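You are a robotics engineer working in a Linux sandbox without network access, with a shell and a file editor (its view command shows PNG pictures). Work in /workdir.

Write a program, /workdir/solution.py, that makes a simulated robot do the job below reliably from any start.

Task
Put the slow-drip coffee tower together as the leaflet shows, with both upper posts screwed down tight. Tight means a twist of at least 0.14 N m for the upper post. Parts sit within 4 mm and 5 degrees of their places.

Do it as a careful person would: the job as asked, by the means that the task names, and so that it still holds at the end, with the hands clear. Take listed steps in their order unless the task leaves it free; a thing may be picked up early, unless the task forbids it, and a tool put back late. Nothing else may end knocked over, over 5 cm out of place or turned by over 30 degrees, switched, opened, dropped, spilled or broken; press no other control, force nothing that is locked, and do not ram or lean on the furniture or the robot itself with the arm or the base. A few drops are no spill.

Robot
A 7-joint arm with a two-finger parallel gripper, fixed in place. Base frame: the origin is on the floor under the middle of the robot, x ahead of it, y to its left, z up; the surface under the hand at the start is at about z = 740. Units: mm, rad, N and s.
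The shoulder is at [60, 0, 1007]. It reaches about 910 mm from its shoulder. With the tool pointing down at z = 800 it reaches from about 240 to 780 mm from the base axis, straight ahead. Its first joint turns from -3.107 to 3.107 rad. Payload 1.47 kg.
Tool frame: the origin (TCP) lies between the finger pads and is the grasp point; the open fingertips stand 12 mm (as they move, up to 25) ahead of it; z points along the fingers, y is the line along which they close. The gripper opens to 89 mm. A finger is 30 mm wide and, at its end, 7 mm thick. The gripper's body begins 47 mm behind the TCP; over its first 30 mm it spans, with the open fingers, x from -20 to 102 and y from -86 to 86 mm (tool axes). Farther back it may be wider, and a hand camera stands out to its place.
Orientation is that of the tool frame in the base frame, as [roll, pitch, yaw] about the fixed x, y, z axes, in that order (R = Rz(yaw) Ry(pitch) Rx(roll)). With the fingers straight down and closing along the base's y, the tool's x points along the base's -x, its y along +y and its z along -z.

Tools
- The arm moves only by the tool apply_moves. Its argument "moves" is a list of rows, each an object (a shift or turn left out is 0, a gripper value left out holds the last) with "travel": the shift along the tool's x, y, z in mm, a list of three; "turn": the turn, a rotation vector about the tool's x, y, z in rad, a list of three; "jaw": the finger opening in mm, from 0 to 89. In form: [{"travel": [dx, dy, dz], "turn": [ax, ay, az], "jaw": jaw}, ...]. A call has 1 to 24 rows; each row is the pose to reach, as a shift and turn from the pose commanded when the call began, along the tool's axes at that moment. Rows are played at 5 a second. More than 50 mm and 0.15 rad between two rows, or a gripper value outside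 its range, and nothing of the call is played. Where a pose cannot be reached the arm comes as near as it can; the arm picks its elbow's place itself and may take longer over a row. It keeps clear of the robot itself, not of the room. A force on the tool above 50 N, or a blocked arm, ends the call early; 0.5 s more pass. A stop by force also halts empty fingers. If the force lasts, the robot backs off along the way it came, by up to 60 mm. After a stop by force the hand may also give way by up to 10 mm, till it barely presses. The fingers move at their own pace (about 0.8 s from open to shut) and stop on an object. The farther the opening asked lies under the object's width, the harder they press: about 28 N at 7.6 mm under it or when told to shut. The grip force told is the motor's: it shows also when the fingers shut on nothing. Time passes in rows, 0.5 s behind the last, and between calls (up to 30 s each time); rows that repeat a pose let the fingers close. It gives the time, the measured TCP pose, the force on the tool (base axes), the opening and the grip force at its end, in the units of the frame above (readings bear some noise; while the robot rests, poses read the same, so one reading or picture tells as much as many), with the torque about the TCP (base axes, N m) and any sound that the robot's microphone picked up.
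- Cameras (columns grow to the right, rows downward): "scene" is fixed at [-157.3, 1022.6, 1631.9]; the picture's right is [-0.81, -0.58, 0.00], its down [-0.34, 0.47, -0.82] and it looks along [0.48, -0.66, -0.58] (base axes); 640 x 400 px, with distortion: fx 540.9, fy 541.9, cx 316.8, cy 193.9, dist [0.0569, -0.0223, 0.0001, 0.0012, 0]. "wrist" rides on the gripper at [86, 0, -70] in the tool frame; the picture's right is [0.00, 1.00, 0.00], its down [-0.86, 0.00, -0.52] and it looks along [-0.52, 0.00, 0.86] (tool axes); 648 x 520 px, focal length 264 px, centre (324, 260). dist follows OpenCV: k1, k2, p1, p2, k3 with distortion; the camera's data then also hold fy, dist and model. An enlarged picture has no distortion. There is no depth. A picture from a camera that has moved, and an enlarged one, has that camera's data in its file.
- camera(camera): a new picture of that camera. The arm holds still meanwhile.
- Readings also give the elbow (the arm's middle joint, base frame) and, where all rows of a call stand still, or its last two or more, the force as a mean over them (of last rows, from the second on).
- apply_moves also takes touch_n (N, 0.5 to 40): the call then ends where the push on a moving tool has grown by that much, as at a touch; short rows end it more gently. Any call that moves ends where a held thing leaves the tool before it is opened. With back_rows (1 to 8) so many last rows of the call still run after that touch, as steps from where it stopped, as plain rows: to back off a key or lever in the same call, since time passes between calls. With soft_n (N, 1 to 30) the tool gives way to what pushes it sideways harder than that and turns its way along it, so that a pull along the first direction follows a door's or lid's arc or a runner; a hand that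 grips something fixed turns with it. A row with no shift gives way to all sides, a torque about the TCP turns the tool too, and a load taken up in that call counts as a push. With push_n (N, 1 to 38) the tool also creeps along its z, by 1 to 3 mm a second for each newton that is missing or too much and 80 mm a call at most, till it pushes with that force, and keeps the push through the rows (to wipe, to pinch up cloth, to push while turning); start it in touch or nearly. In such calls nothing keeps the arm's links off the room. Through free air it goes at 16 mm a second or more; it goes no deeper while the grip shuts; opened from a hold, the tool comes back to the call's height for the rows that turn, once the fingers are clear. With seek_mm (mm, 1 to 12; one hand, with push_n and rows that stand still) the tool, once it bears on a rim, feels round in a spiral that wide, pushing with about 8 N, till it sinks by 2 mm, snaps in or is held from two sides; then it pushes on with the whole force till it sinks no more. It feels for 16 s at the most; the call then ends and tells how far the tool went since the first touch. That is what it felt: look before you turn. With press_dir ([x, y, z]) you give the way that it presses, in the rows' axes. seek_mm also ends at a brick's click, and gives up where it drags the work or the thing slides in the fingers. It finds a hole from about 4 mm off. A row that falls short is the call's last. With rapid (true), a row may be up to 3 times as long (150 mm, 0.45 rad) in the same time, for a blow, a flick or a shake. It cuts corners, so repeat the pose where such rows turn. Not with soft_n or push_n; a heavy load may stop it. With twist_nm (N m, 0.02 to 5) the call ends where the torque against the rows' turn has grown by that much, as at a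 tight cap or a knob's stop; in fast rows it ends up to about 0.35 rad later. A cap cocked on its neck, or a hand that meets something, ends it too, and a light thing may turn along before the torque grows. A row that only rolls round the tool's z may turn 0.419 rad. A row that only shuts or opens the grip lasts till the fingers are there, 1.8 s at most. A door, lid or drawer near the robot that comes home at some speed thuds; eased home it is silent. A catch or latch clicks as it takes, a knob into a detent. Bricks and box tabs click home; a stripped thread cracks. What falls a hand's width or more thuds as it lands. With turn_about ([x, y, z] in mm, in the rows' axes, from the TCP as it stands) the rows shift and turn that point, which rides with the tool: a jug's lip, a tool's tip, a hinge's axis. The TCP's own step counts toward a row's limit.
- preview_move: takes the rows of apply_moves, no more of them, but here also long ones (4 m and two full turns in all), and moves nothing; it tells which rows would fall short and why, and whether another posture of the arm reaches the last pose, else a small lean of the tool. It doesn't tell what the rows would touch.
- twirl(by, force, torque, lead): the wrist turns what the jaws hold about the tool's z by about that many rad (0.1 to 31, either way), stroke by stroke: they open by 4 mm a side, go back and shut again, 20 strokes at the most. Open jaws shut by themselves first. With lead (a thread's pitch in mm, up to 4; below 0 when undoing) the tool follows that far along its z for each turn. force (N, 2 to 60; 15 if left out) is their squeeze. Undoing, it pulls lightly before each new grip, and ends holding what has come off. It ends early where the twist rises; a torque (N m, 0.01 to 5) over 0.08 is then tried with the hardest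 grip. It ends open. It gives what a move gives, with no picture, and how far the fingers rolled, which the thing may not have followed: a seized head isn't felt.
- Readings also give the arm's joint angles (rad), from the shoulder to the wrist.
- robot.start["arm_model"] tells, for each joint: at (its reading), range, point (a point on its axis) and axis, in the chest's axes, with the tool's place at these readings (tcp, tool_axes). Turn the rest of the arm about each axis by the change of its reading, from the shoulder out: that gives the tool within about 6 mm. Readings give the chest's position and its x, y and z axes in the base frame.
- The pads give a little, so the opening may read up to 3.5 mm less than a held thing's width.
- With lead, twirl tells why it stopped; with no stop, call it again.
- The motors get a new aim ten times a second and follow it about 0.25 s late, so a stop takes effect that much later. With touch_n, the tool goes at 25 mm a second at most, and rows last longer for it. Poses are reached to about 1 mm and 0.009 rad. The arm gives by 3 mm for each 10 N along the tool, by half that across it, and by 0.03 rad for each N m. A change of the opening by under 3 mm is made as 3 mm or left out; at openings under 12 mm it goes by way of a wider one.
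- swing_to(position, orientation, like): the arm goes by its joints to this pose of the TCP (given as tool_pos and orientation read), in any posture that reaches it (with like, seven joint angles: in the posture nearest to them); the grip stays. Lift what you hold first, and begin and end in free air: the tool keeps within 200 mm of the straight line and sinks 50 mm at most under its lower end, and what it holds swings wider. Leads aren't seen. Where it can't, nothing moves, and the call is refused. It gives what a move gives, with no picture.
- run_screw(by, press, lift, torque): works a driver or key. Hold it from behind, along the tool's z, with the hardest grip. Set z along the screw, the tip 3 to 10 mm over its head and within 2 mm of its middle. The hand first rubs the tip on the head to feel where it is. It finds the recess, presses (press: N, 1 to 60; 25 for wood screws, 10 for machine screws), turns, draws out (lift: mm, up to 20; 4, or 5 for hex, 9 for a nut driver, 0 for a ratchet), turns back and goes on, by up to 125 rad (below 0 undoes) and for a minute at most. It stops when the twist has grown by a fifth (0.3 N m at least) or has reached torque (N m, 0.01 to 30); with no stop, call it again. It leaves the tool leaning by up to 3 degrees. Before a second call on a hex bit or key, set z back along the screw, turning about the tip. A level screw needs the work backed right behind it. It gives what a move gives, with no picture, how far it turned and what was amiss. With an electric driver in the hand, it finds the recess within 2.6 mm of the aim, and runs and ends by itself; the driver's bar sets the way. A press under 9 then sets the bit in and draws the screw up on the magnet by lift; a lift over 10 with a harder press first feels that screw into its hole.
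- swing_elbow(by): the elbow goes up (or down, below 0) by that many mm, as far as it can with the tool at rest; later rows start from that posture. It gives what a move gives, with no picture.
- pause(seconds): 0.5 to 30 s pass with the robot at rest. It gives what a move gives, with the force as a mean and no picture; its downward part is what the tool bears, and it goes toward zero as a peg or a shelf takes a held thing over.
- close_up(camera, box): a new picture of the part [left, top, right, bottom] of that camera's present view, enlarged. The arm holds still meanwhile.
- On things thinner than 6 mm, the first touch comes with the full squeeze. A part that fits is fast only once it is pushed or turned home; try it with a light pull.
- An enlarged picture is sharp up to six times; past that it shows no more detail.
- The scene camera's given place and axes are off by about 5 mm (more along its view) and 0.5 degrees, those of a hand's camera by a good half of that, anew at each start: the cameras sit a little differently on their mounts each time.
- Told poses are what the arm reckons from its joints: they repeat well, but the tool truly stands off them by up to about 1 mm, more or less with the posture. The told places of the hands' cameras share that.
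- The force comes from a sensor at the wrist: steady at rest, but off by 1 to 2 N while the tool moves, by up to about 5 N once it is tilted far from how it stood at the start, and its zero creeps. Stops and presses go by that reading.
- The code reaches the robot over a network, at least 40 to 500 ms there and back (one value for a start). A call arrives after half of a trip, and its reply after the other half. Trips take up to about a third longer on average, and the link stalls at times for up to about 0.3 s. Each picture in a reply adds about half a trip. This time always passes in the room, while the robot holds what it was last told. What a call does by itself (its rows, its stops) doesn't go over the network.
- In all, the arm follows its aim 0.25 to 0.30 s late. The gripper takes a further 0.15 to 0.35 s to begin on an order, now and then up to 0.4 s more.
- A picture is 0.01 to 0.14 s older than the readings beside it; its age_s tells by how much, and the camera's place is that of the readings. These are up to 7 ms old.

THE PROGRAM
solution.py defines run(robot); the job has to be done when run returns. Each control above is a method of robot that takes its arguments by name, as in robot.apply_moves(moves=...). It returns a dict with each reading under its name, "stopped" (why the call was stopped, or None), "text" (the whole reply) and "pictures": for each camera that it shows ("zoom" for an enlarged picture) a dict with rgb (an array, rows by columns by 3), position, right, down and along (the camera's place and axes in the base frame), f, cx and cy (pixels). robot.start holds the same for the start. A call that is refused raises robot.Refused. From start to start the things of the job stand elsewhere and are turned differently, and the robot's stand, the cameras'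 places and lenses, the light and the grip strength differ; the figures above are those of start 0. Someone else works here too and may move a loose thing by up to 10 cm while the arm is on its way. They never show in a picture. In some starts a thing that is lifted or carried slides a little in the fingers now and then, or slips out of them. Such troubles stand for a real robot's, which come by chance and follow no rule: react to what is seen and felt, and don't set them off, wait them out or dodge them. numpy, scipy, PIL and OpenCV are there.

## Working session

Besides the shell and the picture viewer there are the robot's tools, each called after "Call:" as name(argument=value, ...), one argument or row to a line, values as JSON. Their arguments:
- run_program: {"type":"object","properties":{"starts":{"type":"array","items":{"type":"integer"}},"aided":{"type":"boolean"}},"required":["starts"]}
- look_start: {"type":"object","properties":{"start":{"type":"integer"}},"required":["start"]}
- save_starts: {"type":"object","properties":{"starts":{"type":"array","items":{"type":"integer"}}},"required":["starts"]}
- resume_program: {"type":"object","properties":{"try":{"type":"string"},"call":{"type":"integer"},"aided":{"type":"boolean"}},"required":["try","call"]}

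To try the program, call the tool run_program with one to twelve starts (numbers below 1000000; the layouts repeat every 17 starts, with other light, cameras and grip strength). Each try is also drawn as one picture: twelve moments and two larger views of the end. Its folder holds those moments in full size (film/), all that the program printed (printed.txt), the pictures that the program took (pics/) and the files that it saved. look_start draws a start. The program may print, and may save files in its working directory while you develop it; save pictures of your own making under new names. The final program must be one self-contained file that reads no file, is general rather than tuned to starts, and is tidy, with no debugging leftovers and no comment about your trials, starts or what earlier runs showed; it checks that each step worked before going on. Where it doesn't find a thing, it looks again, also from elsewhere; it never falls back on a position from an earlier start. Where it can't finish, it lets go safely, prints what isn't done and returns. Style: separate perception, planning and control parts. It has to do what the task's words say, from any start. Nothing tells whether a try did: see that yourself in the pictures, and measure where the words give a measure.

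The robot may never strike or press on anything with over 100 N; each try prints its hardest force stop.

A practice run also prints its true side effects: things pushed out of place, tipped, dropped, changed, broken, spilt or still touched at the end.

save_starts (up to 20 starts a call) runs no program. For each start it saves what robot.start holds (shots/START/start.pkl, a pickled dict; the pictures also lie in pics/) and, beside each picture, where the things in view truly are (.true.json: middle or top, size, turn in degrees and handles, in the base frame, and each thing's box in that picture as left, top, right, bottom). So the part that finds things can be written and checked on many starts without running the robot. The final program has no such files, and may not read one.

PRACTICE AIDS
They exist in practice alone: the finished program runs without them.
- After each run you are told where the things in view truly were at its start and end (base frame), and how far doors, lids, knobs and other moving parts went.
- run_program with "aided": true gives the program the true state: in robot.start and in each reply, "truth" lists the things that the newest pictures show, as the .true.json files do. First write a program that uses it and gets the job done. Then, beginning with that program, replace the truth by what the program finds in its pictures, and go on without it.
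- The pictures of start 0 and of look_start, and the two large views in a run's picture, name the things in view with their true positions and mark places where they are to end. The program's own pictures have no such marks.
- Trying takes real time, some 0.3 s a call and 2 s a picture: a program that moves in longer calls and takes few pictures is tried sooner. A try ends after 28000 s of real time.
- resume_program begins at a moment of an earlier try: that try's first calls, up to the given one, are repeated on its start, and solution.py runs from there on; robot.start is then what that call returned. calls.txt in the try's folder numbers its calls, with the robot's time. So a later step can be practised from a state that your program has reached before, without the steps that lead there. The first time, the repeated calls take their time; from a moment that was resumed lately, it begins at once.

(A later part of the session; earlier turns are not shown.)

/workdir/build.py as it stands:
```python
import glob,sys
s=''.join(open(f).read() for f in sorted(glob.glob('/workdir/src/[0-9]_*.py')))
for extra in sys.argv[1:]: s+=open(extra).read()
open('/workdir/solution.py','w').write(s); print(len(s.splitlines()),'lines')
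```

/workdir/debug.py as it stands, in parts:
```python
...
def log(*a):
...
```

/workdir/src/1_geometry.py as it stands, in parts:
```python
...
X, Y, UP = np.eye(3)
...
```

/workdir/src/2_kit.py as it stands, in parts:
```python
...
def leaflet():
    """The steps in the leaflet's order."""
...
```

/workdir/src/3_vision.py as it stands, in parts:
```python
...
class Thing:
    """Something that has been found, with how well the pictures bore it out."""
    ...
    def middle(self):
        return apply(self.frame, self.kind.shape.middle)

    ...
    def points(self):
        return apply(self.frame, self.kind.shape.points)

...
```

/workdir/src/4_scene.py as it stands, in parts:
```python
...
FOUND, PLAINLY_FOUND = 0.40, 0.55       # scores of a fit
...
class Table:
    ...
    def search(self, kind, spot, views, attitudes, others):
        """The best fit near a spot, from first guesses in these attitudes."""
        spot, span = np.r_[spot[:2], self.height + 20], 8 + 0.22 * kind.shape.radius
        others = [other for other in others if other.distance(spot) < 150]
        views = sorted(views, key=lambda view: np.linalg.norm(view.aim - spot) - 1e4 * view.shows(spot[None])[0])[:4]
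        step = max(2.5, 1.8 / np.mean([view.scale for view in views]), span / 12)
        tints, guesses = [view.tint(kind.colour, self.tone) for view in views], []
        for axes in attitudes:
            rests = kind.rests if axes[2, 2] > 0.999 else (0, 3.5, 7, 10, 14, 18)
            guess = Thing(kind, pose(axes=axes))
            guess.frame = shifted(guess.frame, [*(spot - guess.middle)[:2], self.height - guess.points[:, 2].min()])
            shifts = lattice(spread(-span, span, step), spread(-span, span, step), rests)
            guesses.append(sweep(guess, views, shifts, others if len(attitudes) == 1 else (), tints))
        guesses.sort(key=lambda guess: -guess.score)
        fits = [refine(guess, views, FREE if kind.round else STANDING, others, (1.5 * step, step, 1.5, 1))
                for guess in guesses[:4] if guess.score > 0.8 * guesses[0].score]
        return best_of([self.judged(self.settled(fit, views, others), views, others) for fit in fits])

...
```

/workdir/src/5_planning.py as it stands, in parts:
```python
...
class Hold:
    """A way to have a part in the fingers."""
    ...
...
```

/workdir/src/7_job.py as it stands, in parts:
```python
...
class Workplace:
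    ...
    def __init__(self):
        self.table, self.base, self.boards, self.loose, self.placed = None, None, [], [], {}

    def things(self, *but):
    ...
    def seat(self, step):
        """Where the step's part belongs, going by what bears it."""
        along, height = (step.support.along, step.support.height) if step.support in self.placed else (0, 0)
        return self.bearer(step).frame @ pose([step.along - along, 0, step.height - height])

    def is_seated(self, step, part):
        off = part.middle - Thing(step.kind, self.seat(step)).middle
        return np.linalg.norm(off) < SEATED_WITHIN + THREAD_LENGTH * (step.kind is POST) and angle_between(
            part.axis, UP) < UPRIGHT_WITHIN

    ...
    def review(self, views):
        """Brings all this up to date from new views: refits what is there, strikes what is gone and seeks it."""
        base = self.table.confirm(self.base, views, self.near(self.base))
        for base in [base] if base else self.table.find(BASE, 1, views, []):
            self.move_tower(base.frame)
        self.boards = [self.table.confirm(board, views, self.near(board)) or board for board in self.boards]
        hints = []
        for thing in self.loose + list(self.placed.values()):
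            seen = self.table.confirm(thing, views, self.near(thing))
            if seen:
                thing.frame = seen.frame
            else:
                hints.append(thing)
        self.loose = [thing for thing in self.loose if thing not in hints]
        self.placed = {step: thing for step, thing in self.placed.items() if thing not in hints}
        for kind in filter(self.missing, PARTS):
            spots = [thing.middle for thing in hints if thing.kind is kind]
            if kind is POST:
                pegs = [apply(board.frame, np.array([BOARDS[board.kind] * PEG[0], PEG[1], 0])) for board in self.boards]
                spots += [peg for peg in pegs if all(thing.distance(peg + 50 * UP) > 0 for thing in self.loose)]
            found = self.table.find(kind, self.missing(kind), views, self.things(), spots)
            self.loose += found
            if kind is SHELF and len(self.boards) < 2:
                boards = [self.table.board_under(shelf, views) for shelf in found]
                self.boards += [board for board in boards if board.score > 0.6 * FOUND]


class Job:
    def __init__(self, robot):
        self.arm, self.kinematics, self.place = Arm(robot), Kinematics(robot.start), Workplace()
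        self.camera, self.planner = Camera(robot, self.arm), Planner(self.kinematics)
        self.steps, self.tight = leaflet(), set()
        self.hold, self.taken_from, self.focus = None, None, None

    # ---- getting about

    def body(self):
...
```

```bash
        touched = self.arm.feel([shifted(tool, -8 * UP)], 1.0, 4)
        height = self.arm.tool[2, 3] - fingertip(0)
        self.arm.feel([shifted(self.arm.aim, 20 * UP)])
        if not touched:
            raise Trouble("the base's plate is not where it was seen")
        return height

    def survey(self):
        """Looks over the work area, ever more widely, till every part has been found."""
        place = self.place
        usual = [(zone.middle - 15 * place.table.back, 230) for zone in (place.base, *place.boards)]
        rounds = [(usual, 0.0), (place.table.zones(), 0.4), (usual, -0.5)]
        for zones, turn in rounds if self.focus is None else [([(self.focus, 160)], 0.0)] + rounds:
            views = []
            for middle, radius in sorted(zones, key=lambda zone: heading(zone[0])):
                area = circle(radius, place.table.height + 15, 50)[0] + middle * [1, 1, 0]
                views += self.look_round(area, np.array([1.15, 2.45, -2.45, -1.15]) + turn, 140 + 1.3 * radius, 0)
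            place.review(views)
            if not any(map(place.missing, PARTS)):
                break
        self.focus = None

    # ---- handling parts

    def take(self, part, transfer):
        hold, tool, opening = transfer.hold, transfer.pick.tool, transfer.pick.opening
        self.arm.jaw(opening)
        seen = self.look_at(part, shifted(tool, hold.depth * UP), backed_off(tool, hold.depth + 12))
        tool, part.frame = seen.frame @ inverse(part.frame) @ tool, seen.frame
        self.focus = part.middle
        if self.arm.feel([backed_off(tool, hold.depth), tool]):
            if self.arm.off_by(tool) > 4:
                self.let_go(opening, hold.depth)
                raise Trouble(f"the fingers met something beside a {part.kind.name}")
            self.arm.play([backed_off(self.arm.aim, 1.5)])
        grasped = inverse(self.arm.tool) @ part.frame
        self.arm.jaw(0)
        self.hold = Hold(part.kind, shifted(grasped, -apply(grasped, part.kind.shape.middle)[1] * Y), hold.width)
        if not self.holding() or self.arm.feel([shifted(self.arm.aim, 22 * UP)], touch=15):
            self.let_go(opening, hold.depth)
            raise Trouble(f"a {part.kind.name} could not be lifted")
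        self.place.loose.remove(part)
        self.taken_from = part, Stance(tool, opening, 0)

    def holding(self):
        return self.hold is not None and abs(self.arm.opening - self.hold.width) < 3.5

    def let_go(self, opening, depth):
        self.hold = None
        self.arm.jaw(opening)
        self.arm.feel([backed_off(self.arm.aim, depth + 12)])

    def check_hold(self):
        """Sees how the part sits in the fingers now; tells whether it has slid."""
        if not self.holding():
            raise Trouble(f"a {self.hold.kind.name} has slipped out of the fingers")
        held = Thing(self.hold.kind, self.arm.tool @ self.hold.frame)
        seen = refit_in_hand(held, self.camera.close_up(held.points, 22))
        self.hold = Hold(seen.kind, inverse(self.arm.tool) @ seen.frame, self.hold.width)
        return np.linalg.norm(seen.points - held.points, axis=1).max() > 2.5

    def put(self, step, stance):
        """Seats the held part."""
        place, above = self.place, (step.kind.entry + HOVER) * UP
        for _ in range(3):
            bearer = place.bearer(step)
            seen = self.look_at(bearer, shifted(stance.tool, above))
            if bearer is place.base:
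                place.move_tower(seen.frame)
            bearer.frame = seen.frame
            for look in range(5):
                if self.check_hold():
                    stance = self.planner.stance(place.seat(step), self.hold, place.terrain(), above[2])
                    if stance is None:
                        raise Trouble(f"a {step.kind.name} has slid too far in the fingers")
                elif look:
                    break
                self.go(shifted(self.hold.tool_for(place.seat(step), stance.tool), above))
            home = self.hold.tool_for(place.seat(step), stance.tool)
            self.arm.feel([shifted(home, above)])
            if self.arm.lower(home) < SEATED_WITHIN + THREAD_LENGTH * (step.kind is POST) and self.holding():
                break
            self.arm.feel([shifted(self.arm.aim, above)], touch=15)
        else:
            raise Trouble(f"a {step.kind.name} does not go into its place")
        part = Thing(step.kind, place.seat(step))
        place.placed[step], self.focus = part, part.middle
        self.let_go(stance.opening, self.hold.depth)
        seen = refine(part, [self.camera.close_up(part.points, 12)], RESTING, place.near(part), CLOSE_REACHES)
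        if seen.score < FOUND or not place.is_seated(step, seen):
            raise Trouble(f"a {step.kind.name} does not sit right")
        part.frame = seen.frame

    def put_back(self):
        """Sets the held part down where it came from."""
        part, stance = self.taken_from
        self.check_hold()
        home = self.hold.tool_for(part.frame, stance.tool)
        self.go(shifted(home, 22 * UP))
        self.arm.lower(home)
        self.let_go(stance.opening, self.hold.depth)
        self.place.loose.append(part)

    def fit(self, step):
        """Takes a part of the step's kind to its seat."""
        place, seat = self.place, self.place.seat(step)
        parts = [part for part in place.loose if part.kind is step.kind]
        for part in sorted(parts, key=lambda part: (len(place.burdens(part)), np.linalg.norm(part.middle - seat[:3, 3]))):
            transfer = self.planner.transfer(part, seat, place.terrain(part))
            if transfer:
                self.take(part, transfer)
                return self.put(step, transfer.place)
        raise Trouble(f"no {step.kind.name} can be reached" if parts else f"no {step.kind.name} is to be found")

    def tighten(self, step):
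        """Screws an upper post down till it takes the torque, and sees that it has come down on the shelf."""
        place, post, hold = self.place, self.place.placed[step], holds(POST)[0]
        stance = self.planner.stance(place.seat(step), hold, place.terrain(post), hold.depth)
        if stance is None:
            raise Trouble("there is no room to turn a post")
        self.arm.jaw(stance.opening)
        self.go(backed_off(stance.tool, hold.depth + 12))
        self.focus = post.middle
        blocked = self.arm.feel([backed_off(stance.tool, THREAD_LENGTH)])
        resists = not blocked and any("twist" in (self.arm.twirl(
            by=31.0, force=15.0, torque=TIGHTENING_TORQUE, lead=THREAD_PITCH)["stopped"] or "") for _ in range(4))
        self.let_go(stance.opening, hold.depth + 10)
        self.arm.unwind()
        seen = self.look_at(post, self.arm.aim)
        if not resists or np.linalg.norm(seen.frame[:3, 3] - place.seat(step)[:3, 3]) > SEATED_WITHIN:
            raise Trouble("a post is not screwed down")
        post.frame = seen.frame
        self.tight.add(step)

    # ---- the whole

    def pending(self):
        self.tight &= set(self.place.placed)
        return [step for step in self.steps
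                if step not in (self.tight if step.kind is POST else self.place.placed)]

    def inspect_tower(self):
        """Looks the finished tower over from all round."""
        points = np.vstack([thing.points[::20] for thing in (self.place.base, *self.place.placed.values())])
        self.place.review(self.look_round(points, (1.0, 2.0, np.pi, -2.0, -1.0), 330, 12))

    def recover(self):
        """Empties the hand and finds out how things lie now."""
        if self.holding():
            self.put_back()
        elif self.hold:
            self.hold, self.focus = None, self.arm.tool[:3, 3]
        self.withdraw()
        self.survey()

    def assemble(self):
        self.get_bearings()
        self.survey()
        troubles, recovered = 0, True
        while troubles < MOST_TROUBLES and self.pending():
            try:
                if not recovered:
                    self.recover()
                recovered, step = True, self.pending()[0]
                if step in self.place.placed:
                    self.tighten(step)
                else:
                    self.fit(step)
                if not self.pending():
                    self.inspect_tower()
            except Trouble as trouble:
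                self.report(trouble)
                troubles, recovered = troubles + 1, False
        self.withdraw()

    def report(self, trouble):
        print(f"Trouble: {trouble}.")


def run(robot):
    job = Job(robot)
    job.assemble()
    pending = job.pending()
    print("Not done: " + ", ".join(step.kind.name for step in pending) if pending else "The tower is complete.")
EOF
python3 - <<'EOF'
p='/workdir/src/5_planning.py'; s=open(p).read()
s=s.replace('''    @cached_property
    def fits(self):''','''    def tool_for(self, frame, like):
        """The tool's pose that puts the part in this frame, spun about its axis to stay nearest to another pose."""
        held = like @ self.frame
        if self.kind.round:
            frame = pose(frame[:3, 3], held[:3, :3] @ axes_along(frame[:3, 2] @ held[:3, :3]))
        elif frame[:3, 0] @ held[:3, 0] < 0:
            frame = frame @ turned(np.pi * UP)
        return frame @ inverse(self.frame)

    @cached_property
    def fits(self):''')
i=s.index("    def vantage("); j=s.index("    def lookouts(")
s=s[:i]+'''    def vantage(self, target, bearing, distance, mount, terrain):
        """A pose for a slanting look at the target from about that bearing (0 is from beyond it), or None."""
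        options = product(np.arange(-4, 5) * 0.35, (0.62, 0.4, 0.2), (0, 60, 130, 220))
        for turn, slant, farther in sorted(options, key=lambda option: np.abs(option) @ [1, -3, 1 / 150]):
            away = level(heading(target - self.kinematics.shoulder) + bearing + turn)
            eye = target + (distance + farther) * (np.sin(slant) * away + np.cos(slant) * UP)
            tool = self.aimed(eye, target, mount)
            if terrain.room(apply(tool, hand_points(WIDEST_OPENING))) >= ROOMY and self.reaches(tool, terrain):
                return tool
        return None

'''+s[j:]
open(p,'w').write(s)

p='/workdir/src/4_scene.py'; s=open(p).read()
s=s.replace('''def calibrate(''','''def measure(thing, views, others):
    """A thing refitted from close views, upright if it is nearly so; None if one of them doesn't show it there."""
    if not views:
        return None
    seen = refine(thing, views, FREE if thing.kind.round else STANDING, others, CLOSE_REACHES)
    if seen.axis[2] > np.cos(0.05):
        upright = pose(seen.frame[:3, 3], axes_along(seen.axis).T @ seen.frame[:3, :3])
        seen = refine(Thing(seen.kind, upright), views, STANDING, others, CLOSE_REACHES[-2:])
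    scores = [refine(seen, [view], FIXED, others, (1,)).score for view in views]
    return seen if seen.score > FOUND and min(scores) > 0.7 * FOUND else None


def calibrate(''')
s=s.replace("PLAN_CELL = 4.5\n","CLOSE_REACHES = (4, 3, 2, 1, 0.7)\nPLAN_CELL = 4.5\n")
s=s.replace('''    def seeds(self''','''    def zones(self):
        """Circles, as (middle, radius), that together cover the table as far as the arm reaches."""
        cells = FLOOR_PLAN[self.top & (self.surroundings < 15) & (np.linalg.norm(FLOOR_PLAN, axis=2) < 880)]
        strips = np.array_split(cells[np.argsort(cells @ np.cross(UP, self.back))], 4)
        halves = [half for strip in strips for half in np.array_split(strip[np.argsort(strip @ self.back)], 2)]
        return [(half.mean(0), 200) for half in halves]

    def seeds(self''')
open(p,'w').write(s)
p='/workdir/src/7_job.py'; s=open(p).read()
s=s.replace("CLOSE_REACHES = (4, 3, 2, 1, 0.7)\n","")
open(p,'w').write(s)
EOF
cat > debug.py <<'EOF'


# ---- development hooks
import pickle, time, traceback, os
np.set_printoptions(precision=2, suppress=True, linewidth=170)
LOG = open("log.txt", "w"); SHOTS = []; JOB = []; DEPTH = [0]; DUMPS = []
def log(*a):
    print(f"[{JOB[0].arm.time if JOB else 0:.0f} {time.process_time():.0f} c{CALLS[0]}]", *a, file=LOG, flush=True)
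CALLS = [0]
def wrap(cls, name):
    def deco(f):
        orig = getattr(cls, name)
        setattr(cls, name, lambda *a, **k: f(orig, *a, **k))
    return deco
def gwrap(name):
    def deco(f):
        orig = globals()[name]
        globals()[name] = lambda *a, **k: f(orig, *a, **k)
    return deco
@wrap(Job, "__init__")
def _(orig, self, robot):
    orig(self, robot); JOB.append(self)
@wrap(Arm, "note")
def _(orig, self, reply):
    self.time = reply["time_s"]; self.reply = reply; CALLS[0] += bool(JOB)
    st = reply["stopped"]
    extra = [l for l in reply["text"].split("\n") if l.split(":")[0] not in ("time_s", "tool_pos", "orientation", "wrist_force", "mean force", "moment", "opening", "finger_force", "joint angles", "elbow", "chest position", "chest axes", "stopped")]
    if JOB and (extra or (st and "by as much as was asked" not in st)): log("  NOTE:", st, extra, reply["wrist_force"], reply["tool_pos"], reply["opening"])
    return orig(self, reply)
@wrap(View, "__init__")
def _(orig, self, picture, mount, correction, opening, aim):
    orig(self, picture, mount, correction, opening, aim); self.number = len(SHOTS); CALLS[0] += 1
    j = JOB[0]
    SHOTS.append({**{k: v for k, v in picture.items() if k != "rgb"}, "mount": mount, "opening": opening, "aim": aim, "q": j.arm.joints, "hold": j.hold and (j.hold.kind.name, j.hold.frame)})
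def brief(t): return f"{t.kind.name} {t.middle.round(1)} tilt {np.degrees(angle_between(t.axis, UP)):.1f} score {t.score:.2f}"
def pack(t): return (t.kind.name, BOARDS.get(t.kind, 0), t.frame, t.score)
def state():
    j = JOB[0]; w = j.place
    return dict(correction=j.camera.correction, table={**w.table.__dict__, "refuted": []}, base=pack(w.base), boards=[pack(t) for t in w.boards], loose=[pack(t) for t in w.loose],
                placed=[(s.kind.name, s.along, s.height, pack(t)) for s, t in w.placed.items()], mount=j.camera.mount, tight=[s.along for s in j.tight])
FITS = []
def dump(name, **more):
    pickle.dump(dict(shots=SHOTS, fits=FITS, start={k: v for k, v in JOB[0].arm.robot.start.items() if k != "pictures"}, **state(), **more), open(name, "wb"))
@wrap(Workplace, "review")
def _(orig, self, views):
    n = len(DUMPS); DUMPS.append(n); dump(f"before{n}.pkl", views=[v.number for v in views]); known = self.things()
    orig(self, views); log(f"review {n} views {views[0].number}-{views[-1].number} base", self.base.frame[:3, 3], "mount", JOB[0].camera.correction[:3, 3], "missing", [k.name for k in PARTS if self.missing(k)])
    for t in self.things():
        if t not in known and t.kind not in BOARDS or n == 0: log("    new", brief(t))
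    for t in known:
        if t not in self.things() and t.kind not in BOARDS: log("    gone", brief(t))
    if n == 0: dump("survey.pkl")
@wrap(Table, "confirm")
def _(orig, self, thing, views, others):
    r = orig(self, thing, views, others)
    if r is not thing and thing in JOB[0].place.placed.values(): log("    confirm", brief(thing), "->", r and f"{r.middle - thing.middle} {r.score:.2f}")
    return r
def diff(a, b): return f"d {b.middle - a.middle} {np.degrees(turn_of(b.frame @ inverse(a.frame))).round(1)} score {b.score:.2f}"
@gwrap("measure")
def _(orig, thing, views, others):
    r = orig(thing, views, others); FITS.append(("measure", [v.number for v in views], pack(r or thing), [pack(o) for o in others]))
    log("    measure", thing.kind.name, [v.number for v in views], r and diff(thing, r)); return r
@gwrap("refit_in_hand")
def _(orig, held, view):
    r = orig(held, view); FITS.append(("hand", [view.number], pack(r), [pack(held)])); R = view.tool[:3, :3]
    big = np.linalg.norm(r.points - held.points, axis=1).max() > 2.5
    log("    SLID" if big else "    hand", view.number, f"d {(r.middle - held.middle) @ R} {np.degrees(turn_of(r.frame @ inverse(held.frame)) @ R).round(1)} score {r.score:.2f}"); return r
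@wrap(Workplace, "is_seated")
def _(orig, self, step, part):
    r = orig(self, step, part); log("    seated", r, diff(Thing(step.kind, self.seat(step)), part)); return r
@wrap(Job, "fit")
def _(orig, self, step):
    log("STEP", step.kind.name, step.along); return orig(self, step)
@wrap(Job, "take")
def _(orig, self, part, tr):
    h = tr.hold; log(f"  take {brief(part)} costs {h.cost:.1f} {tr.pick.cost:.1f} {tr.place.cost:.1f} foot {h.frame[:3, 3]} ax {h.frame[:3, 2]}")
    orig(self, part, tr); log("    taken", self.arm.opening)
@wrap(Arm, "lower")
def _(orig, self, home):
    a, c = (self.tool - home)[:3, 3], CALLS[0]; r = orig(self, home); log("    lower from", a, "to", (self.tool - home)[:3, 3], "calls", CALLS[0] - c, self.opening); return r
@wrap(Job, "feel_plate")
def _(orig, self):
    r = orig(self); log("plate felt", round(r - PLATE, 2), "seen", self.place.base.frame[2, 3].round(2)); return r
@wrap(Job, "report")
def _(orig, self, trouble):
    log("TROUBLE", trouble, self.arm.tool[:3, 3], self.arm.opening); DUMPS.append(0); dump(f"trouble{len(DUMPS)}.pkl")
    TROUBLES.append(str(trouble))
    if len(TROUBLES) > 7 or (len(TROUBLES) > 2 and len(set(TROUBLES[-3:])) == 1): raise RuntimeError("too many troubles")
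TROUBLES = []
_run = run
def run(robot):
    try: _run(robot)
    except Exception: log(traceback.format_exc()); print(traceback.format_exc()[-120:])
    finally: dump("end.pkl"); log("end"); print(len(TROUBLES), "troubles")
EOF
python3 build.py debug.py; sed -i 's/for stage in leaflet():/for stage in [leaflet()]:/; s/j=Job.__new__(Job)/j=Workplace()/; s/j.near(b,part)/j.near(b)/' t13.py; python3 t13.py 010_start0 | tail -2 | cut -c1-200
```

```text
1760 lines
lid       c 1.9 0.5 0.8 foot [-0.    0.   42.48] ax [ 0.  0. -1.] pick z[ 0. -0. -1.] x0.7 op 27 place z[ 0. -0. -1.] x0.1 op 27 [array([-100.,    0.,  -38.]), array([  0.,  -0., -30.])] [array([  0.,
lid       c 1.9 0.5 0.8 foot [-0.    0.   42.48] ax [ 0.  0. -1.] pick z[ 0. -0. -1.] x-0.6 op 27 place z[ 0. -0. -1.] x0.1 op 27 [array([-100.,    0.,  -39.]), array([  0.,   0., -30.])] [array([-71.
```

```bash
cd /workdir && python3 - <<'EOF'
p='src/7_job.py'; s=open(p).read()
s=s.replace('''        self.table, self.base, self.boards, self.loose, self.placed = None, None, [], [], {}
''','''        self.steps, self.table, self.base = leaflet(), None, None
        self.boards, self.loose, self.placed = [], [], {}
''')
s=s.replace("        self.steps, self.tight = leaflet(), set()\n        self.hold, self.taken_from, self.focus = None, None, None","        self.hold, self.taken_from, self.focus, self.tight = None, None, None, set()")
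s=s.replace("for step in self.steps\n                if step not in (self.tight","for step in self.place.steps\n                if step not in (self.tight")
s=s.replace('''            spots = [thing.middle for thing in hints if thing.kind is kind]
''','''            spots = [thing.middle + (thing.points[:, 2].min() - thing.middle[2]) * UP for thing in hints if thing.kind is kind]
''')
s=s.replace('''                self.boards += [board for board in boards if board.score > 0.6 * FOUND]

''','''                self.boards += [board for board in boards if board.score > 0.6 * FOUND]
        for step in self.steps:
            parts = [self.placed.pop(step)] if step in self.placed else []
            self.loose += parts
            for part in parts or [part for part in self.loose if part.kind is step.kind]:
                if self.is_seated(step, part) and step.support in (None, *self.placed):
                    part.frame = Hold(part.kind, np.eye(4), 0).tool_for(part.frame, self.seat(step))
                    self.loose.remove(part)
                    self.placed[step] = part
                    break

''')
open(p,'w').write(s)
p='src/4_scene.py'; s=open(p).read()
s=s.replace('''        spot, span = np.r_[spot[:2], self.height + 20], 8 + 0.22 * kind.shape.radius
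''','''        floor = spot[2] - 4 if spot[2] > self.height + 25 else self.height
        spot, span = np.r_[spot[:2], floor + 20], 8 + 0.22 * kind.shape.radius
''')
s=s.replace("[*(spot - guess.middle)[:2], self.height - guess.points[:, 2].min()]","[*(spot - guess.middle)[:2], floor - guess.points[:, 2].min()]")
open(p,'w').write(s)
p='debug.py'; s=open(p).read()
s=s.replace('''    r = orig(self, step, part); log("    seated", r, diff(Thing(step.kind, self.seat(step)), part)); return r''','''    r = orig(self, step, part)
    if step in self.placed: log("    seated", r, diff(Thing(step.kind, self.seat(step)), part))
    return r''')
open(p,'w').write(s)
EOF
python3 build.py debug.py
```

```text
1772 lines
```

Call:
run_program(
  starts=[0,1,2,3,4,5,6,7],
)

```text
start 0: the program ran to its end; ended at 1220 s after 588 calls; force stops 0; side effects: drip shelf is still touched; picture: runs/013_start0/film.png
truly, at the start (base frame, mm): tower base middle [522.0, 74.0, 793.0], turned -152.0 degrees; drip server middle [369.0, 248.0, 772.0], turned 34.0 degrees; server funnel middle [365.0, 435.0, 759.0], turned -154.0 degrees; grounds cylinder middle [537.0, 350.0, 786.0], turned -90.0 degrees; drip spreader middle [518.0, 515.0, 753.0], turned -4.0 degrees; drip valve middle [444.0, 293.0, 767.0], turned 88.0 degrees; water globe middle [537.0, 265.0, 790.0], turned -90.0 degrees; globe lid middle [467.0, 350.0, 764.0], turned -90.0 degrees; post finial middle [416.0, 524.0, 752.0], turned 2.0 degrees; tower shelf middle [610.0, 350.0, 762.0], turned -90.0 degrees; drip server middle [370.0, -129.0, 772.0], turned 178.0 degrees; server funnel middle [396.0, -221.0, 759.0], turned 73.0 degrees; grounds cylinder middle [497.0, -412.0, 774.0], turned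 -32.0 degrees; drip spreader middle [414.0, -403.0, 753.0], turned -67.0 degrees; drip valve middle [428.0, -83.0, 757.0], turned -33.0 degrees; water globe middle [499.0, -94.0, 766.0], turned 63.0 degrees
truly, at the end (base frame, mm): tower base middle [523.0, 74.0, 793.0], turned -152.0 degrees; drip server middle [563.0, 95.0, 774.0], turned -21.0 degrees; server funnel middle [562.0, 94.0, 799.0], turned 156.0 degrees; grounds cylinder middle [484.0, 52.0, 851.0], turned -130.0 degrees; drip spreader middle [565.0, 95.0, 886.0], turned -18.0 degrees; drip valve middle [445.0, 294.0, 767.0], turned 88.0 degrees; water globe middle [538.0, 265.0, 790.0], turned -90.0 degrees; globe lid middle [468.0, 351.0, 764.0], turned -90.0 degrees; post finial middle [416.0, 524.0, 752.0], turned 2.0 degrees; tower shelf middle [523.0, 74.0, 829.0], turned -152.0 degrees; drip server middle [484.0, 53.0, 774.0], turned -148.0 degrees; server funnel middle [484.0, 52.0, 799.0], turned 113.0 degrees; grounds cylinder middle [564.0, 95.0, 851.0], turned 18.0 degrees; drip spreader middle [485.0, 53.0, 886.0], turned -24.0 degrees; drip valve middle [428.0, -83.0, 757.0], turned -33.0 degrees; water globe middle [499.0, -94.0, 766.0], turned 63.0 degrees
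                                                ^^^^^^^^^^^^^^^^^^^^^^^^^^^^^^^^^^^^^^^
RuntimeError: too many troubles

5 troubles

start 1: the program ran to its end; ended at 1063 s after 445 calls; force stops 0; side effects: none; picture: runs/013_start1/film.png
truly, at the start (base frame, mm): tower base middle [411.0, 456.0, 793.0], turned 42.0 degrees; drip server middle [52.0, 479.0, 762.0], turned -136.0 degrees; server funnel middle [-83.0, 655.0, 749.0], turned 11.0 degrees; grounds cylinder middle [167.0, 663.0, 786.0], turned -45.0 degrees; drip spreader middle [34.0, 590.0, 763.0], turned -3.0 degrees; drip valve middle [143.0, 554.0, 767.0], turned -89.0 degrees; water globe middle [227.0, 603.0, 790.0], turned -45.0 degrees; globe lid middle [-49.0, 576.0, 754.0], turned 124.0 degrees; post finial middle [12.0, 725.0, 749.0], turned -2.0 degrees; tower shelf middle [219.0, 714.0, 762.0], turned -45.0 degrees; drip server middle [433.0, 200.0, 772.0], turned -45.0 degrees; server funnel middle [493.0, 139.0, 759.0], turned -45.0 degrees; grounds cylinder middle [626.0, 39.0, 774.0], turned -77.0 degrees; drip spreader middle [577.0, 94.0, 763.0], turned -128.0 degrees; drip valve middle [402.0, 251.0, 757.0], turned -153.0 degrees; water globe middle [532.0, 299.0, 790.0], turned -45.0 degrees
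truly, at the end (base frame, mm): tower base middle [411.0, 456.0, 793.0], turned 42.0 degrees; drip server middle [443.0, 487.0, 774.0], turned -144.0 degrees; server funnel middle [444.0, 487.0, 799.0], turned -88.0 degrees; grounds cylinder middle [167.0, 663.0, 786.0], turned -45.0 degrees; drip spreader middle [34.0, 590.0, 763.0], turned -3.0 degrees; drip valve middle [143.0, 554.0, 767.0], turned -89.0 degrees; water globe middle [227.0, 603.0, 790.0], turned -45.0 degrees; globe lid middle [-49.0, 576.0, 754.0], turned 124.0 degrees; post finial middle [12.0, 725.0, 749.0], turned -2.0 degrees; tower shelf middle [219.0, 714.0, 762.0], turned -45.0 degrees; drip server middle [378.0, 426.0, 774.0], turned -86.0 degrees; server funnel middle [378.0, 426.0, 799.0], turned 2.0 degrees; grounds cylinder middle [626.0, 39.0, 774.0], turned -77.0 degrees; drip spreader middle [577.0, 94.0, 763.0], turned -128.0 degrees; drip valve middle [402.0, 251.0, 757.0], turned -153.0 degrees; water globe middle [532.0, 299.0, 790.0], turned -45.0 degrees
                                                ^^^^^^^^^^^^^^^^^^^^^^^^^^^^^^^^^^^^^^^
RuntimeError: too many troubles

5 troubles

start 2: the program ran to its end; ended at 1335 s after 489 calls; force stops 0; side effects: none; picture: runs/013_start2/film.png
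truly, at the start (base frame, mm): tower base middle [607.0, 177.0, 793.0], turned -27.0 degrees; drip server middle [490.0, 377.0, 772.0], turned -76.0 degrees; server funnel middle [475.0, 461.0, 759.0], turned -157.0 degrees; grounds cylinder middle [637.0, 450.0, 786.0], turned -90.0 degrees; drip spreader middle [594.0, 634.0, 753.0], turned -81.0 degrees; drip valve middle [567.0, 413.0, 767.0], turned -75.0 degrees; water globe middle [637.0, 365.0, 790.0], turned -90.0 degrees; globe lid middle [443.0, 574.0, 755.0], turned 1.0 degrees; post finial middle [554.0, 490.0, 762.0], turned 22.0 degrees; tower shelf middle [710.0, 450.0, 762.0], turned -90.0 degrees; drip server middle [497.0, -65.0, 772.0], turned -90.0 degrees; server funnel middle [497.0, -150.0, 759.0], turned -90.0 degrees; grounds cylinder middle [637.0, -150.0, 786.0], turned -90.0 degrees; drip spreader middle [497.0, -235.0, 763.0], turned -90.0 degrees; drip valve middle [624.0, -87.0, 767.0], turned -81.0 degrees; water globe middle [623.0, 28.0, 774.0], turned 174.0 degrees
truly, at the end (base frame, mm): tower base middle [607.0, 177.0, 793.0], turned -27.0 degrees; drip server middle [568.0, 198.0, 774.0], turned -122.0 degrees; server funnel middle [567.0, 198.0, 799.0], turned 177.0 degrees; grounds cylinder middle [648.0, 157.0, 851.0], turned -119.0 degrees; drip spreader middle [567.0, 197.0, 886.0], turned -89.0 degrees; drip valve middle [567.0, 413.0, 767.0], turned -75.0 degrees; water globe middle [637.0, 365.0, 790.0], turned -90.0 degrees; globe lid middle [443.0, 574.0, 755.0], turned 1.0 degrees; post finial middle [554.0, 490.0, 762.0], turned 22.0 degrees; tower shelf middle [710.0, 450.0, 762.0], turned -90.0 degrees; drip server middle [648.0, 157.0, 774.0], turned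 -60.0 degrees; server funnel middle [649.0, 157.0, 799.0], turned -45.0 degrees; grounds cylinder middle [568.0, 197.0, 851.0], turned -63.0 degrees; drip spreader middle [649.0, 157.0, 886.0], turned -56.0 degrees; drip valve middle [624.0, -87.0, 767.0], turned -81.0 degrees; water globe middle [623.0, 28.0, 774.0], turned 174.0 degrees
                                                ^^^^^^^^^^^^^^^^^^^^^^^^^^^^^^^^^^^^^^^
RuntimeError: too many troubles

7 troubles

start 3: the program ran to its end; ended at 1851 s after 784 calls; force stops 0; side effects: none; picture: runs/013_start3/film.png
truly, at the start (base frame, mm): tower base middle [520.0, 134.0, 793.0], turned 11.0 degrees; drip server middle [341.0, 309.0, 768.0], turned -98.0 degrees; server funnel middle [457.0, 378.0, 759.0], turned 109.0 degrees; grounds cylinder middle [537.0, 400.0, 786.0], turned -90.0 degrees; drip spreader middle [490.0, 507.0, 763.0], turned -165.0 degrees; drip valve middle [312.0, 382.0, 757.0], turned 88.0 degrees; water globe middle [537.0, 315.0, 790.0], turned -90.0 degrees; globe lid middle [335.0, 540.0, 754.0], turned -136.0 degrees; post finial middle [503.0, 574.0, 752.0], turned 102.0 degrees; tower shelf middle [610.0, 400.0, 762.0], turned -90.0 degrees; drip server middle [374.0, -60.0, 770.0], turned 154.0 degrees; server funnel middle [414.0, -373.0, 749.0], turned 156.0 degrees; grounds cylinder middle [403.0, -204.0, 784.0], turned 38.0 degrees; drip spreader middle [450.0, -285.0, 763.0], turned 41.0 degrees; drip valve middle [558.0, -12.0, 757.0], turned -70.0 degrees; water globe middle [537.0, -115.0, 790.0], turned -90.0 degrees
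truly, at the end (base frame, mm): tower base middle [520.0, 134.0, 793.0], turned 11.0 degrees; drip server middle [565.0, 143.0, 774.0], turned -55.0 degrees; server funnel middle [476.0, 125.0, 799.0], turned 145.0 degrees; grounds cylinder middle [478.0, 126.0, 851.0], turned -124.0 degrees; drip spreader middle [479.0, 126.0, 886.0], turned 168.0 degrees; drip valve middle [312.0, 382.0, 757.0], turned 88.0 degrees; water globe middle [537.0, 315.0, 790.0], turned -90.0 degrees; globe lid middle [335.0, 540.0, 754.0], turned -136.0 degrees; post finial middle [503.0, 574.0, 752.0], turned 102.0 degrees; tower shelf middle [521.0, 134.0, 829.0], turned -169.0 degrees; drip server middle [476.0, 125.0, 774.0], turned -105.0 degrees; server funnel middle [565.0, 142.0, 799.0], turned 94.0 degrees; grounds cylinder middle [566.0, 143.0, 851.0], turned 121.0 degrees; drip spreader middle [567.0, 143.0, 886.0], turned 89.0 degrees; drip valve middle [558.0, -12.0, 757.0], turned -70.0 degrees; water globe middle [537.0, -115.0, 790.0], turned -90.0 degrees
                                                ^^^^^^^^^^^^^^^^^^^^^^^^^^^^^^^^^^^^^^^
RuntimeError: too many troubles

4 troubles

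start 4: the program ran to its end; ended at 1066 s after 461 calls; force stops 0; side effects: drip shelf is still touched; picture: runs/013_start4/film.png
truly, at the start (base frame, mm): tower base middle [487.0, 326.0, 793.0], turned -132.0 degrees; drip server middle [136.0, 384.0, 762.0], turned -177.0 degrees; server funnel middle [65.0, 463.0, 749.0], turned 163.0 degrees; grounds cylinder middle [244.0, 585.0, 786.0], turned -47.0 degrees; drip spreader middle [59.0, 651.0, 753.0], turned -135.0 degrees; drip valve middle [6.0, 506.0, 757.0], turned 62.0 degrees; water globe middle [303.0, 523.0, 790.0], turned -47.0 degrees; globe lid middle [197.0, 516.0, 764.0], turned 135.0 degrees; post finial middle [96.0, 550.0, 762.0], turned 25.0 degrees; tower shelf middle [298.0, 635.0, 762.0], turned -47.0 degrees; drip server middle [470.0, 149.0, 772.0], turned 165.0 degrees; server funnel middle [595.0, 37.0, 759.0], turned -139.0 degrees; grounds cylinder middle [663.0, 168.0, 786.0], turned -45.0 degrees; drip spreader middle [763.0, 68.0, 759.0], turned 152.0 degrees; drip valve middle [587.0, 161.0, 767.0], turned 57.0 degrees; water globe middle [602.0, 228.0, 790.0], turned -45.0 degrees
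truly, at the end (base frame, mm): tower base middle [487.0, 326.0, 793.0], turned -132.0 degrees; drip server middle [518.0, 360.0, 774.0], turned 148.0 degrees; server funnel middle [517.0, 361.0, 799.0], turned 142.0 degrees; grounds cylinder middle [518.0, 359.0, 851.0], turned -133.0 degrees; drip spreader middle [519.0, 360.0, 886.0], turned -97.0 degrees; drip valve middle [6.0, 506.0, 757.0], turned 62.0 degrees; water globe middle [303.0, 523.0, 790.0], turned -47.0 degrees; globe lid middle [197.0, 516.0, 764.0], turned 135.0 degrees; post finial middle [96.0, 550.0, 762.0], turned 25.0 degrees; tower shelf middle [555.0, 400.0, 1010.0], turned -132.0 degrees; drip server middle [458.0, 294.0, 774.0], turned 174.0 degrees; server funnel middle [458.0, 294.0, 799.0], turned -112.0 degrees; grounds cylinder middle [458.0, 293.0, 851.0], turned -4.0 degrees; drip spreader middle [458.0, 294.0, 886.0], turned 158.0 degrees; drip valve middle [587.0, 161.0, 767.0], turned 57.0 degrees; water globe middle [602.0, 228.0, 790.0], turned -45.0 degrees
                                                ^^^^^^^^^^^^^^^^^^^^^^^^^^^^^^^^^^^^^^^
RuntimeError: too many troubles

4 troubles

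start 5: the program ran to its end; ended at 1138 s after 445 calls; force stops 0; side effects: none; picture: runs/013_start5/film.png
truly, at the start (base frame, mm): tower base middle [377.0, 433.0, 793.0], turned 38.0 degrees; drip server middle [13.0, 501.0, 762.0], turned -142.0 degrees; server funnel middle [92.0, 449.0, 749.0], turned 77.0 degrees; grounds cylinder middle [170.0, 671.0, 786.0], turned -42.0 degrees; drip spreader middle [0.0, 690.0, 760.0], turned 159.0 degrees; drip valve middle [147.0, 609.0, 767.0], turned -4.0 degrees; water globe middle [233.0, 614.0, 790.0], turned -42.0 degrees; globe lid middle [-42.0, 578.0, 754.0], turned -153.0 degrees; post finial middle [104.0, 664.0, 762.0], turned 140.0 degrees; tower shelf middle [219.0, 725.0, 762.0], turned -42.0 degrees; drip server middle [433.0, 199.0, 772.0], turned -45.0 degrees; server funnel middle [493.0, 139.0, 759.0], turned -45.0 degrees; grounds cylinder middle [752.0, 170.0, 774.0], turned 136.0 degrees; drip spreader middle [573.0, 54.0, 763.0], turned -30.0 degrees; drip valve middle [426.0, 279.0, 757.0], turned 5.0 degrees; water globe middle [457.0, 338.0, 766.0], turned 49.0 degrees
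truly, at the end (base frame, mm): tower base middle [377.0, 433.0, 793.0], turned 38.0 degrees; drip server middle [13.0, 501.0, 762.0], turned -142.0 degrees; server funnel middle [92.0, 449.0, 749.0], turned 77.0 degrees; grounds cylinder middle [170.0, 671.0, 786.0], turned -42.0 degrees; drip spreader middle [0.0, 690.0, 760.0], turned 159.0 degrees; drip valve middle [147.0, 609.0, 767.0], turned -4.0 degrees; water globe middle [233.0, 614.0, 790.0], turned -42.0 degrees; globe lid middle [-42.0, 578.0, 754.0], turned -153.0 degrees; post finial middle [104.0, 664.0, 762.0], turned 140.0 degrees; tower shelf middle [219.0, 725.0, 762.0], turned -42.0 degrees; drip server middle [342.0, 405.0, 774.0], turned 4.0 degrees; server funnel middle [493.0, 139.0, 759.0], turned -45.0 degrees; grounds cylinder middle [752.0, 170.0, 774.0], turned 136.0 degrees; drip spreader middle [573.0, 54.0, 763.0], turned -30.0 degrees; drip valve middle [426.0, 279.0, 757.0], turned 5.0 degrees; water globe middle [457.0, 338.0, 766.0], turned 49.0 degrees
                                                ^^^^^^^^^^^^^^^^^^^^^^^^^^^^^^^^^^^^^^^
RuntimeError: too many troubles

3 troubles

start 6: the program ran to its end; ended at 683 s after 287 calls; force stops 0; side effects: none; picture: runs/013_start6/film.png
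truly, at the start (base frame, mm): tower base middle [455.0, 458.0, 793.0], turned 43.0 degrees; drip server middle [199.0, 504.0, 772.0], turned -45.0 degrees; server funnel middle [139.0, 564.0, 759.0], turned -45.0 degrees; grounds cylinder middle [238.0, 663.0, 786.0], turned -45.0 degrees; drip spreader middle [119.0, 647.0, 763.0], turned -146.0 degrees; drip valve middle [130.0, 465.0, 757.0], turned -96.0 degrees; water globe middle [396.0, 520.0, 766.0], turned -171.0 degrees; globe lid middle [189.0, 613.0, 764.0], turned -45.0 degrees; post finial middle [24.0, 664.0, 752.0], turned -65.0 degrees; tower shelf middle [290.0, 714.0, 762.0], turned -45.0 degrees; drip server middle [503.0, 200.0, 772.0], turned -45.0 degrees; server funnel middle [643.0, 92.0, 759.0], turned 16.0 degrees; grounds cylinder middle [662.0, 239.0, 786.0], turned -45.0 degrees; drip spreader middle [735.0, 65.0, 753.0], turned 33.0 degrees; drip valve middle [469.0, 265.0, 757.0], turned -22.0 degrees; water globe middle [602.0, 299.0, 790.0], turned -45.0 degrees
truly, at the end (base frame, mm): tower base middle [455.0, 459.0, 793.0], turned 42.0 degrees; drip server middle [423.0, 428.0, 774.0], turned -70.0 degrees; server funnel middle [423.0, 429.0, 799.0], turned -83.0 degrees; grounds cylinder middle [238.0, 663.0, 786.0], turned -45.0 degrees; drip spreader middle [119.0, 647.0, 763.0], turned -146.0 degrees; drip valve middle [130.0, 465.0, 757.0], turned -96.0 degrees; water globe middle [396.0, 520.0, 766.0], turned -171.0 degrees; globe lid middle [189.0, 613.0, 764.0], turned -45.0 degrees; post finial middle [24.0, 664.0, 752.0], turned -65.0 degrees; tower shelf middle [455.0, 459.0, 829.0], turned -138.0 degrees; drip server middle [489.0, 489.0, 774.0], turned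 34.0 degrees; server funnel middle [489.0, 488.0, 799.0], turned 51.0 degrees; grounds cylinder middle [662.0, 239.0, 786.0], turned -45.0 degrees; drip spreader middle [735.0, 65.0, 753.0], turned 33.0 degrees; drip valve middle [469.0, 265.0, 757.0], turned -22.0 degrees; water globe middle [602.0, 299.0, 790.0], turned -45.0 degrees
                                                ^^^^^^^^^^^^^^^^^^^^^^^^^^^^^^^^^^^^^^^
RuntimeError: too many troubles

3 troubles

start 7: the program ran to its end; ended at 191 s after 73 calls; force stops 0; side effects: drip server is still touched; picture: runs/013_start7/film.png
truly, at the start (base frame, mm): tower base middle [452.0, 143.0, 793.0], turned -28.0 degrees; drip server middle [291.0, 319.0, 768.0], turned -133.0 degrees; server funnel middle [400.0, 393.0, 759.0], turned 55.0 degrees; grounds cylinder middle [487.0, 400.0, 786.0], turned -90.0 degrees; drip spreader middle [412.0, 539.0, 760.0], turned 161.0 degrees; drip valve middle [417.0, 315.0, 769.0], turned -90.0 degrees; water globe middle [487.0, 315.0, 790.0], turned -90.0 degrees; globe lid middle [278.0, 453.0, 754.0], turned -112.0 degrees; post finial middle [357.0, 573.0, 752.0], turned -79.0 degrees; tower shelf middle [560.0, 400.0, 762.0], turned -90.0 degrees; drip server middle [316.0, -58.0, 769.0], turned -37.0 degrees; server funnel middle [347.0, -200.0, 759.0], turned -90.0 degrees; grounds cylinder middle [421.0, -170.0, 771.0], turned 76.0 degrees; drip spreader middle [351.0, -329.0, 763.0], turned 91.0 degrees; drip valve middle [391.0, -123.0, 762.0], turned 60.0 degrees; water globe middle [400.0, -78.0, 784.0], turned 100.0 degrees
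truly, at the end (base frame, mm): tower base middle [452.0, 143.0, 793.0], turned -28.0 degrees; drip server middle [291.0, 319.0, 768.0], turned -133.0 degrees; server funnel middle [400.0, 393.0, 759.0], turned 55.0 degrees; grounds cylinder middle [487.0, 400.0, 786.0], turned -90.0 degrees; drip spreader middle [412.0, 539.0, 760.0], turned 161.0 degrees; drip valve middle [417.0, 315.0, 769.0], turned -90.0 degrees; water globe middle [487.0, 315.0, 790.0], turned -90.0 degrees; globe lid middle [278.0, 453.0, 754.0], turned -112.0 degrees; post finial middle [357.0, 573.0, 752.0], turned -79.0 degrees; tower shelf middle [560.0, 400.0, 762.0], turned -90.0 degrees; drip server middle [317.0, -58.0, 791.0], turned -37.0 degrees; server funnel middle [347.0, -200.0, 759.0], turned -90.0 degrees; grounds cylinder middle [421.0, -170.0, 771.0], turned 76.0 degrees; drip valve middle [391.0, -123.0, 762.0], turned 60.0 degrees; water globe middle [400.0, -78.0, 784.0], turned 100.0 degrees; tower shelf middle [560.0, -200.0, 762.0], turned -90.0 degrees
                                                ^^^^^^^^^^^^^^^^^^^^^^^^^^^^^^^^^^^^^^^
RuntimeError: too many troubles

3 troubles
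```

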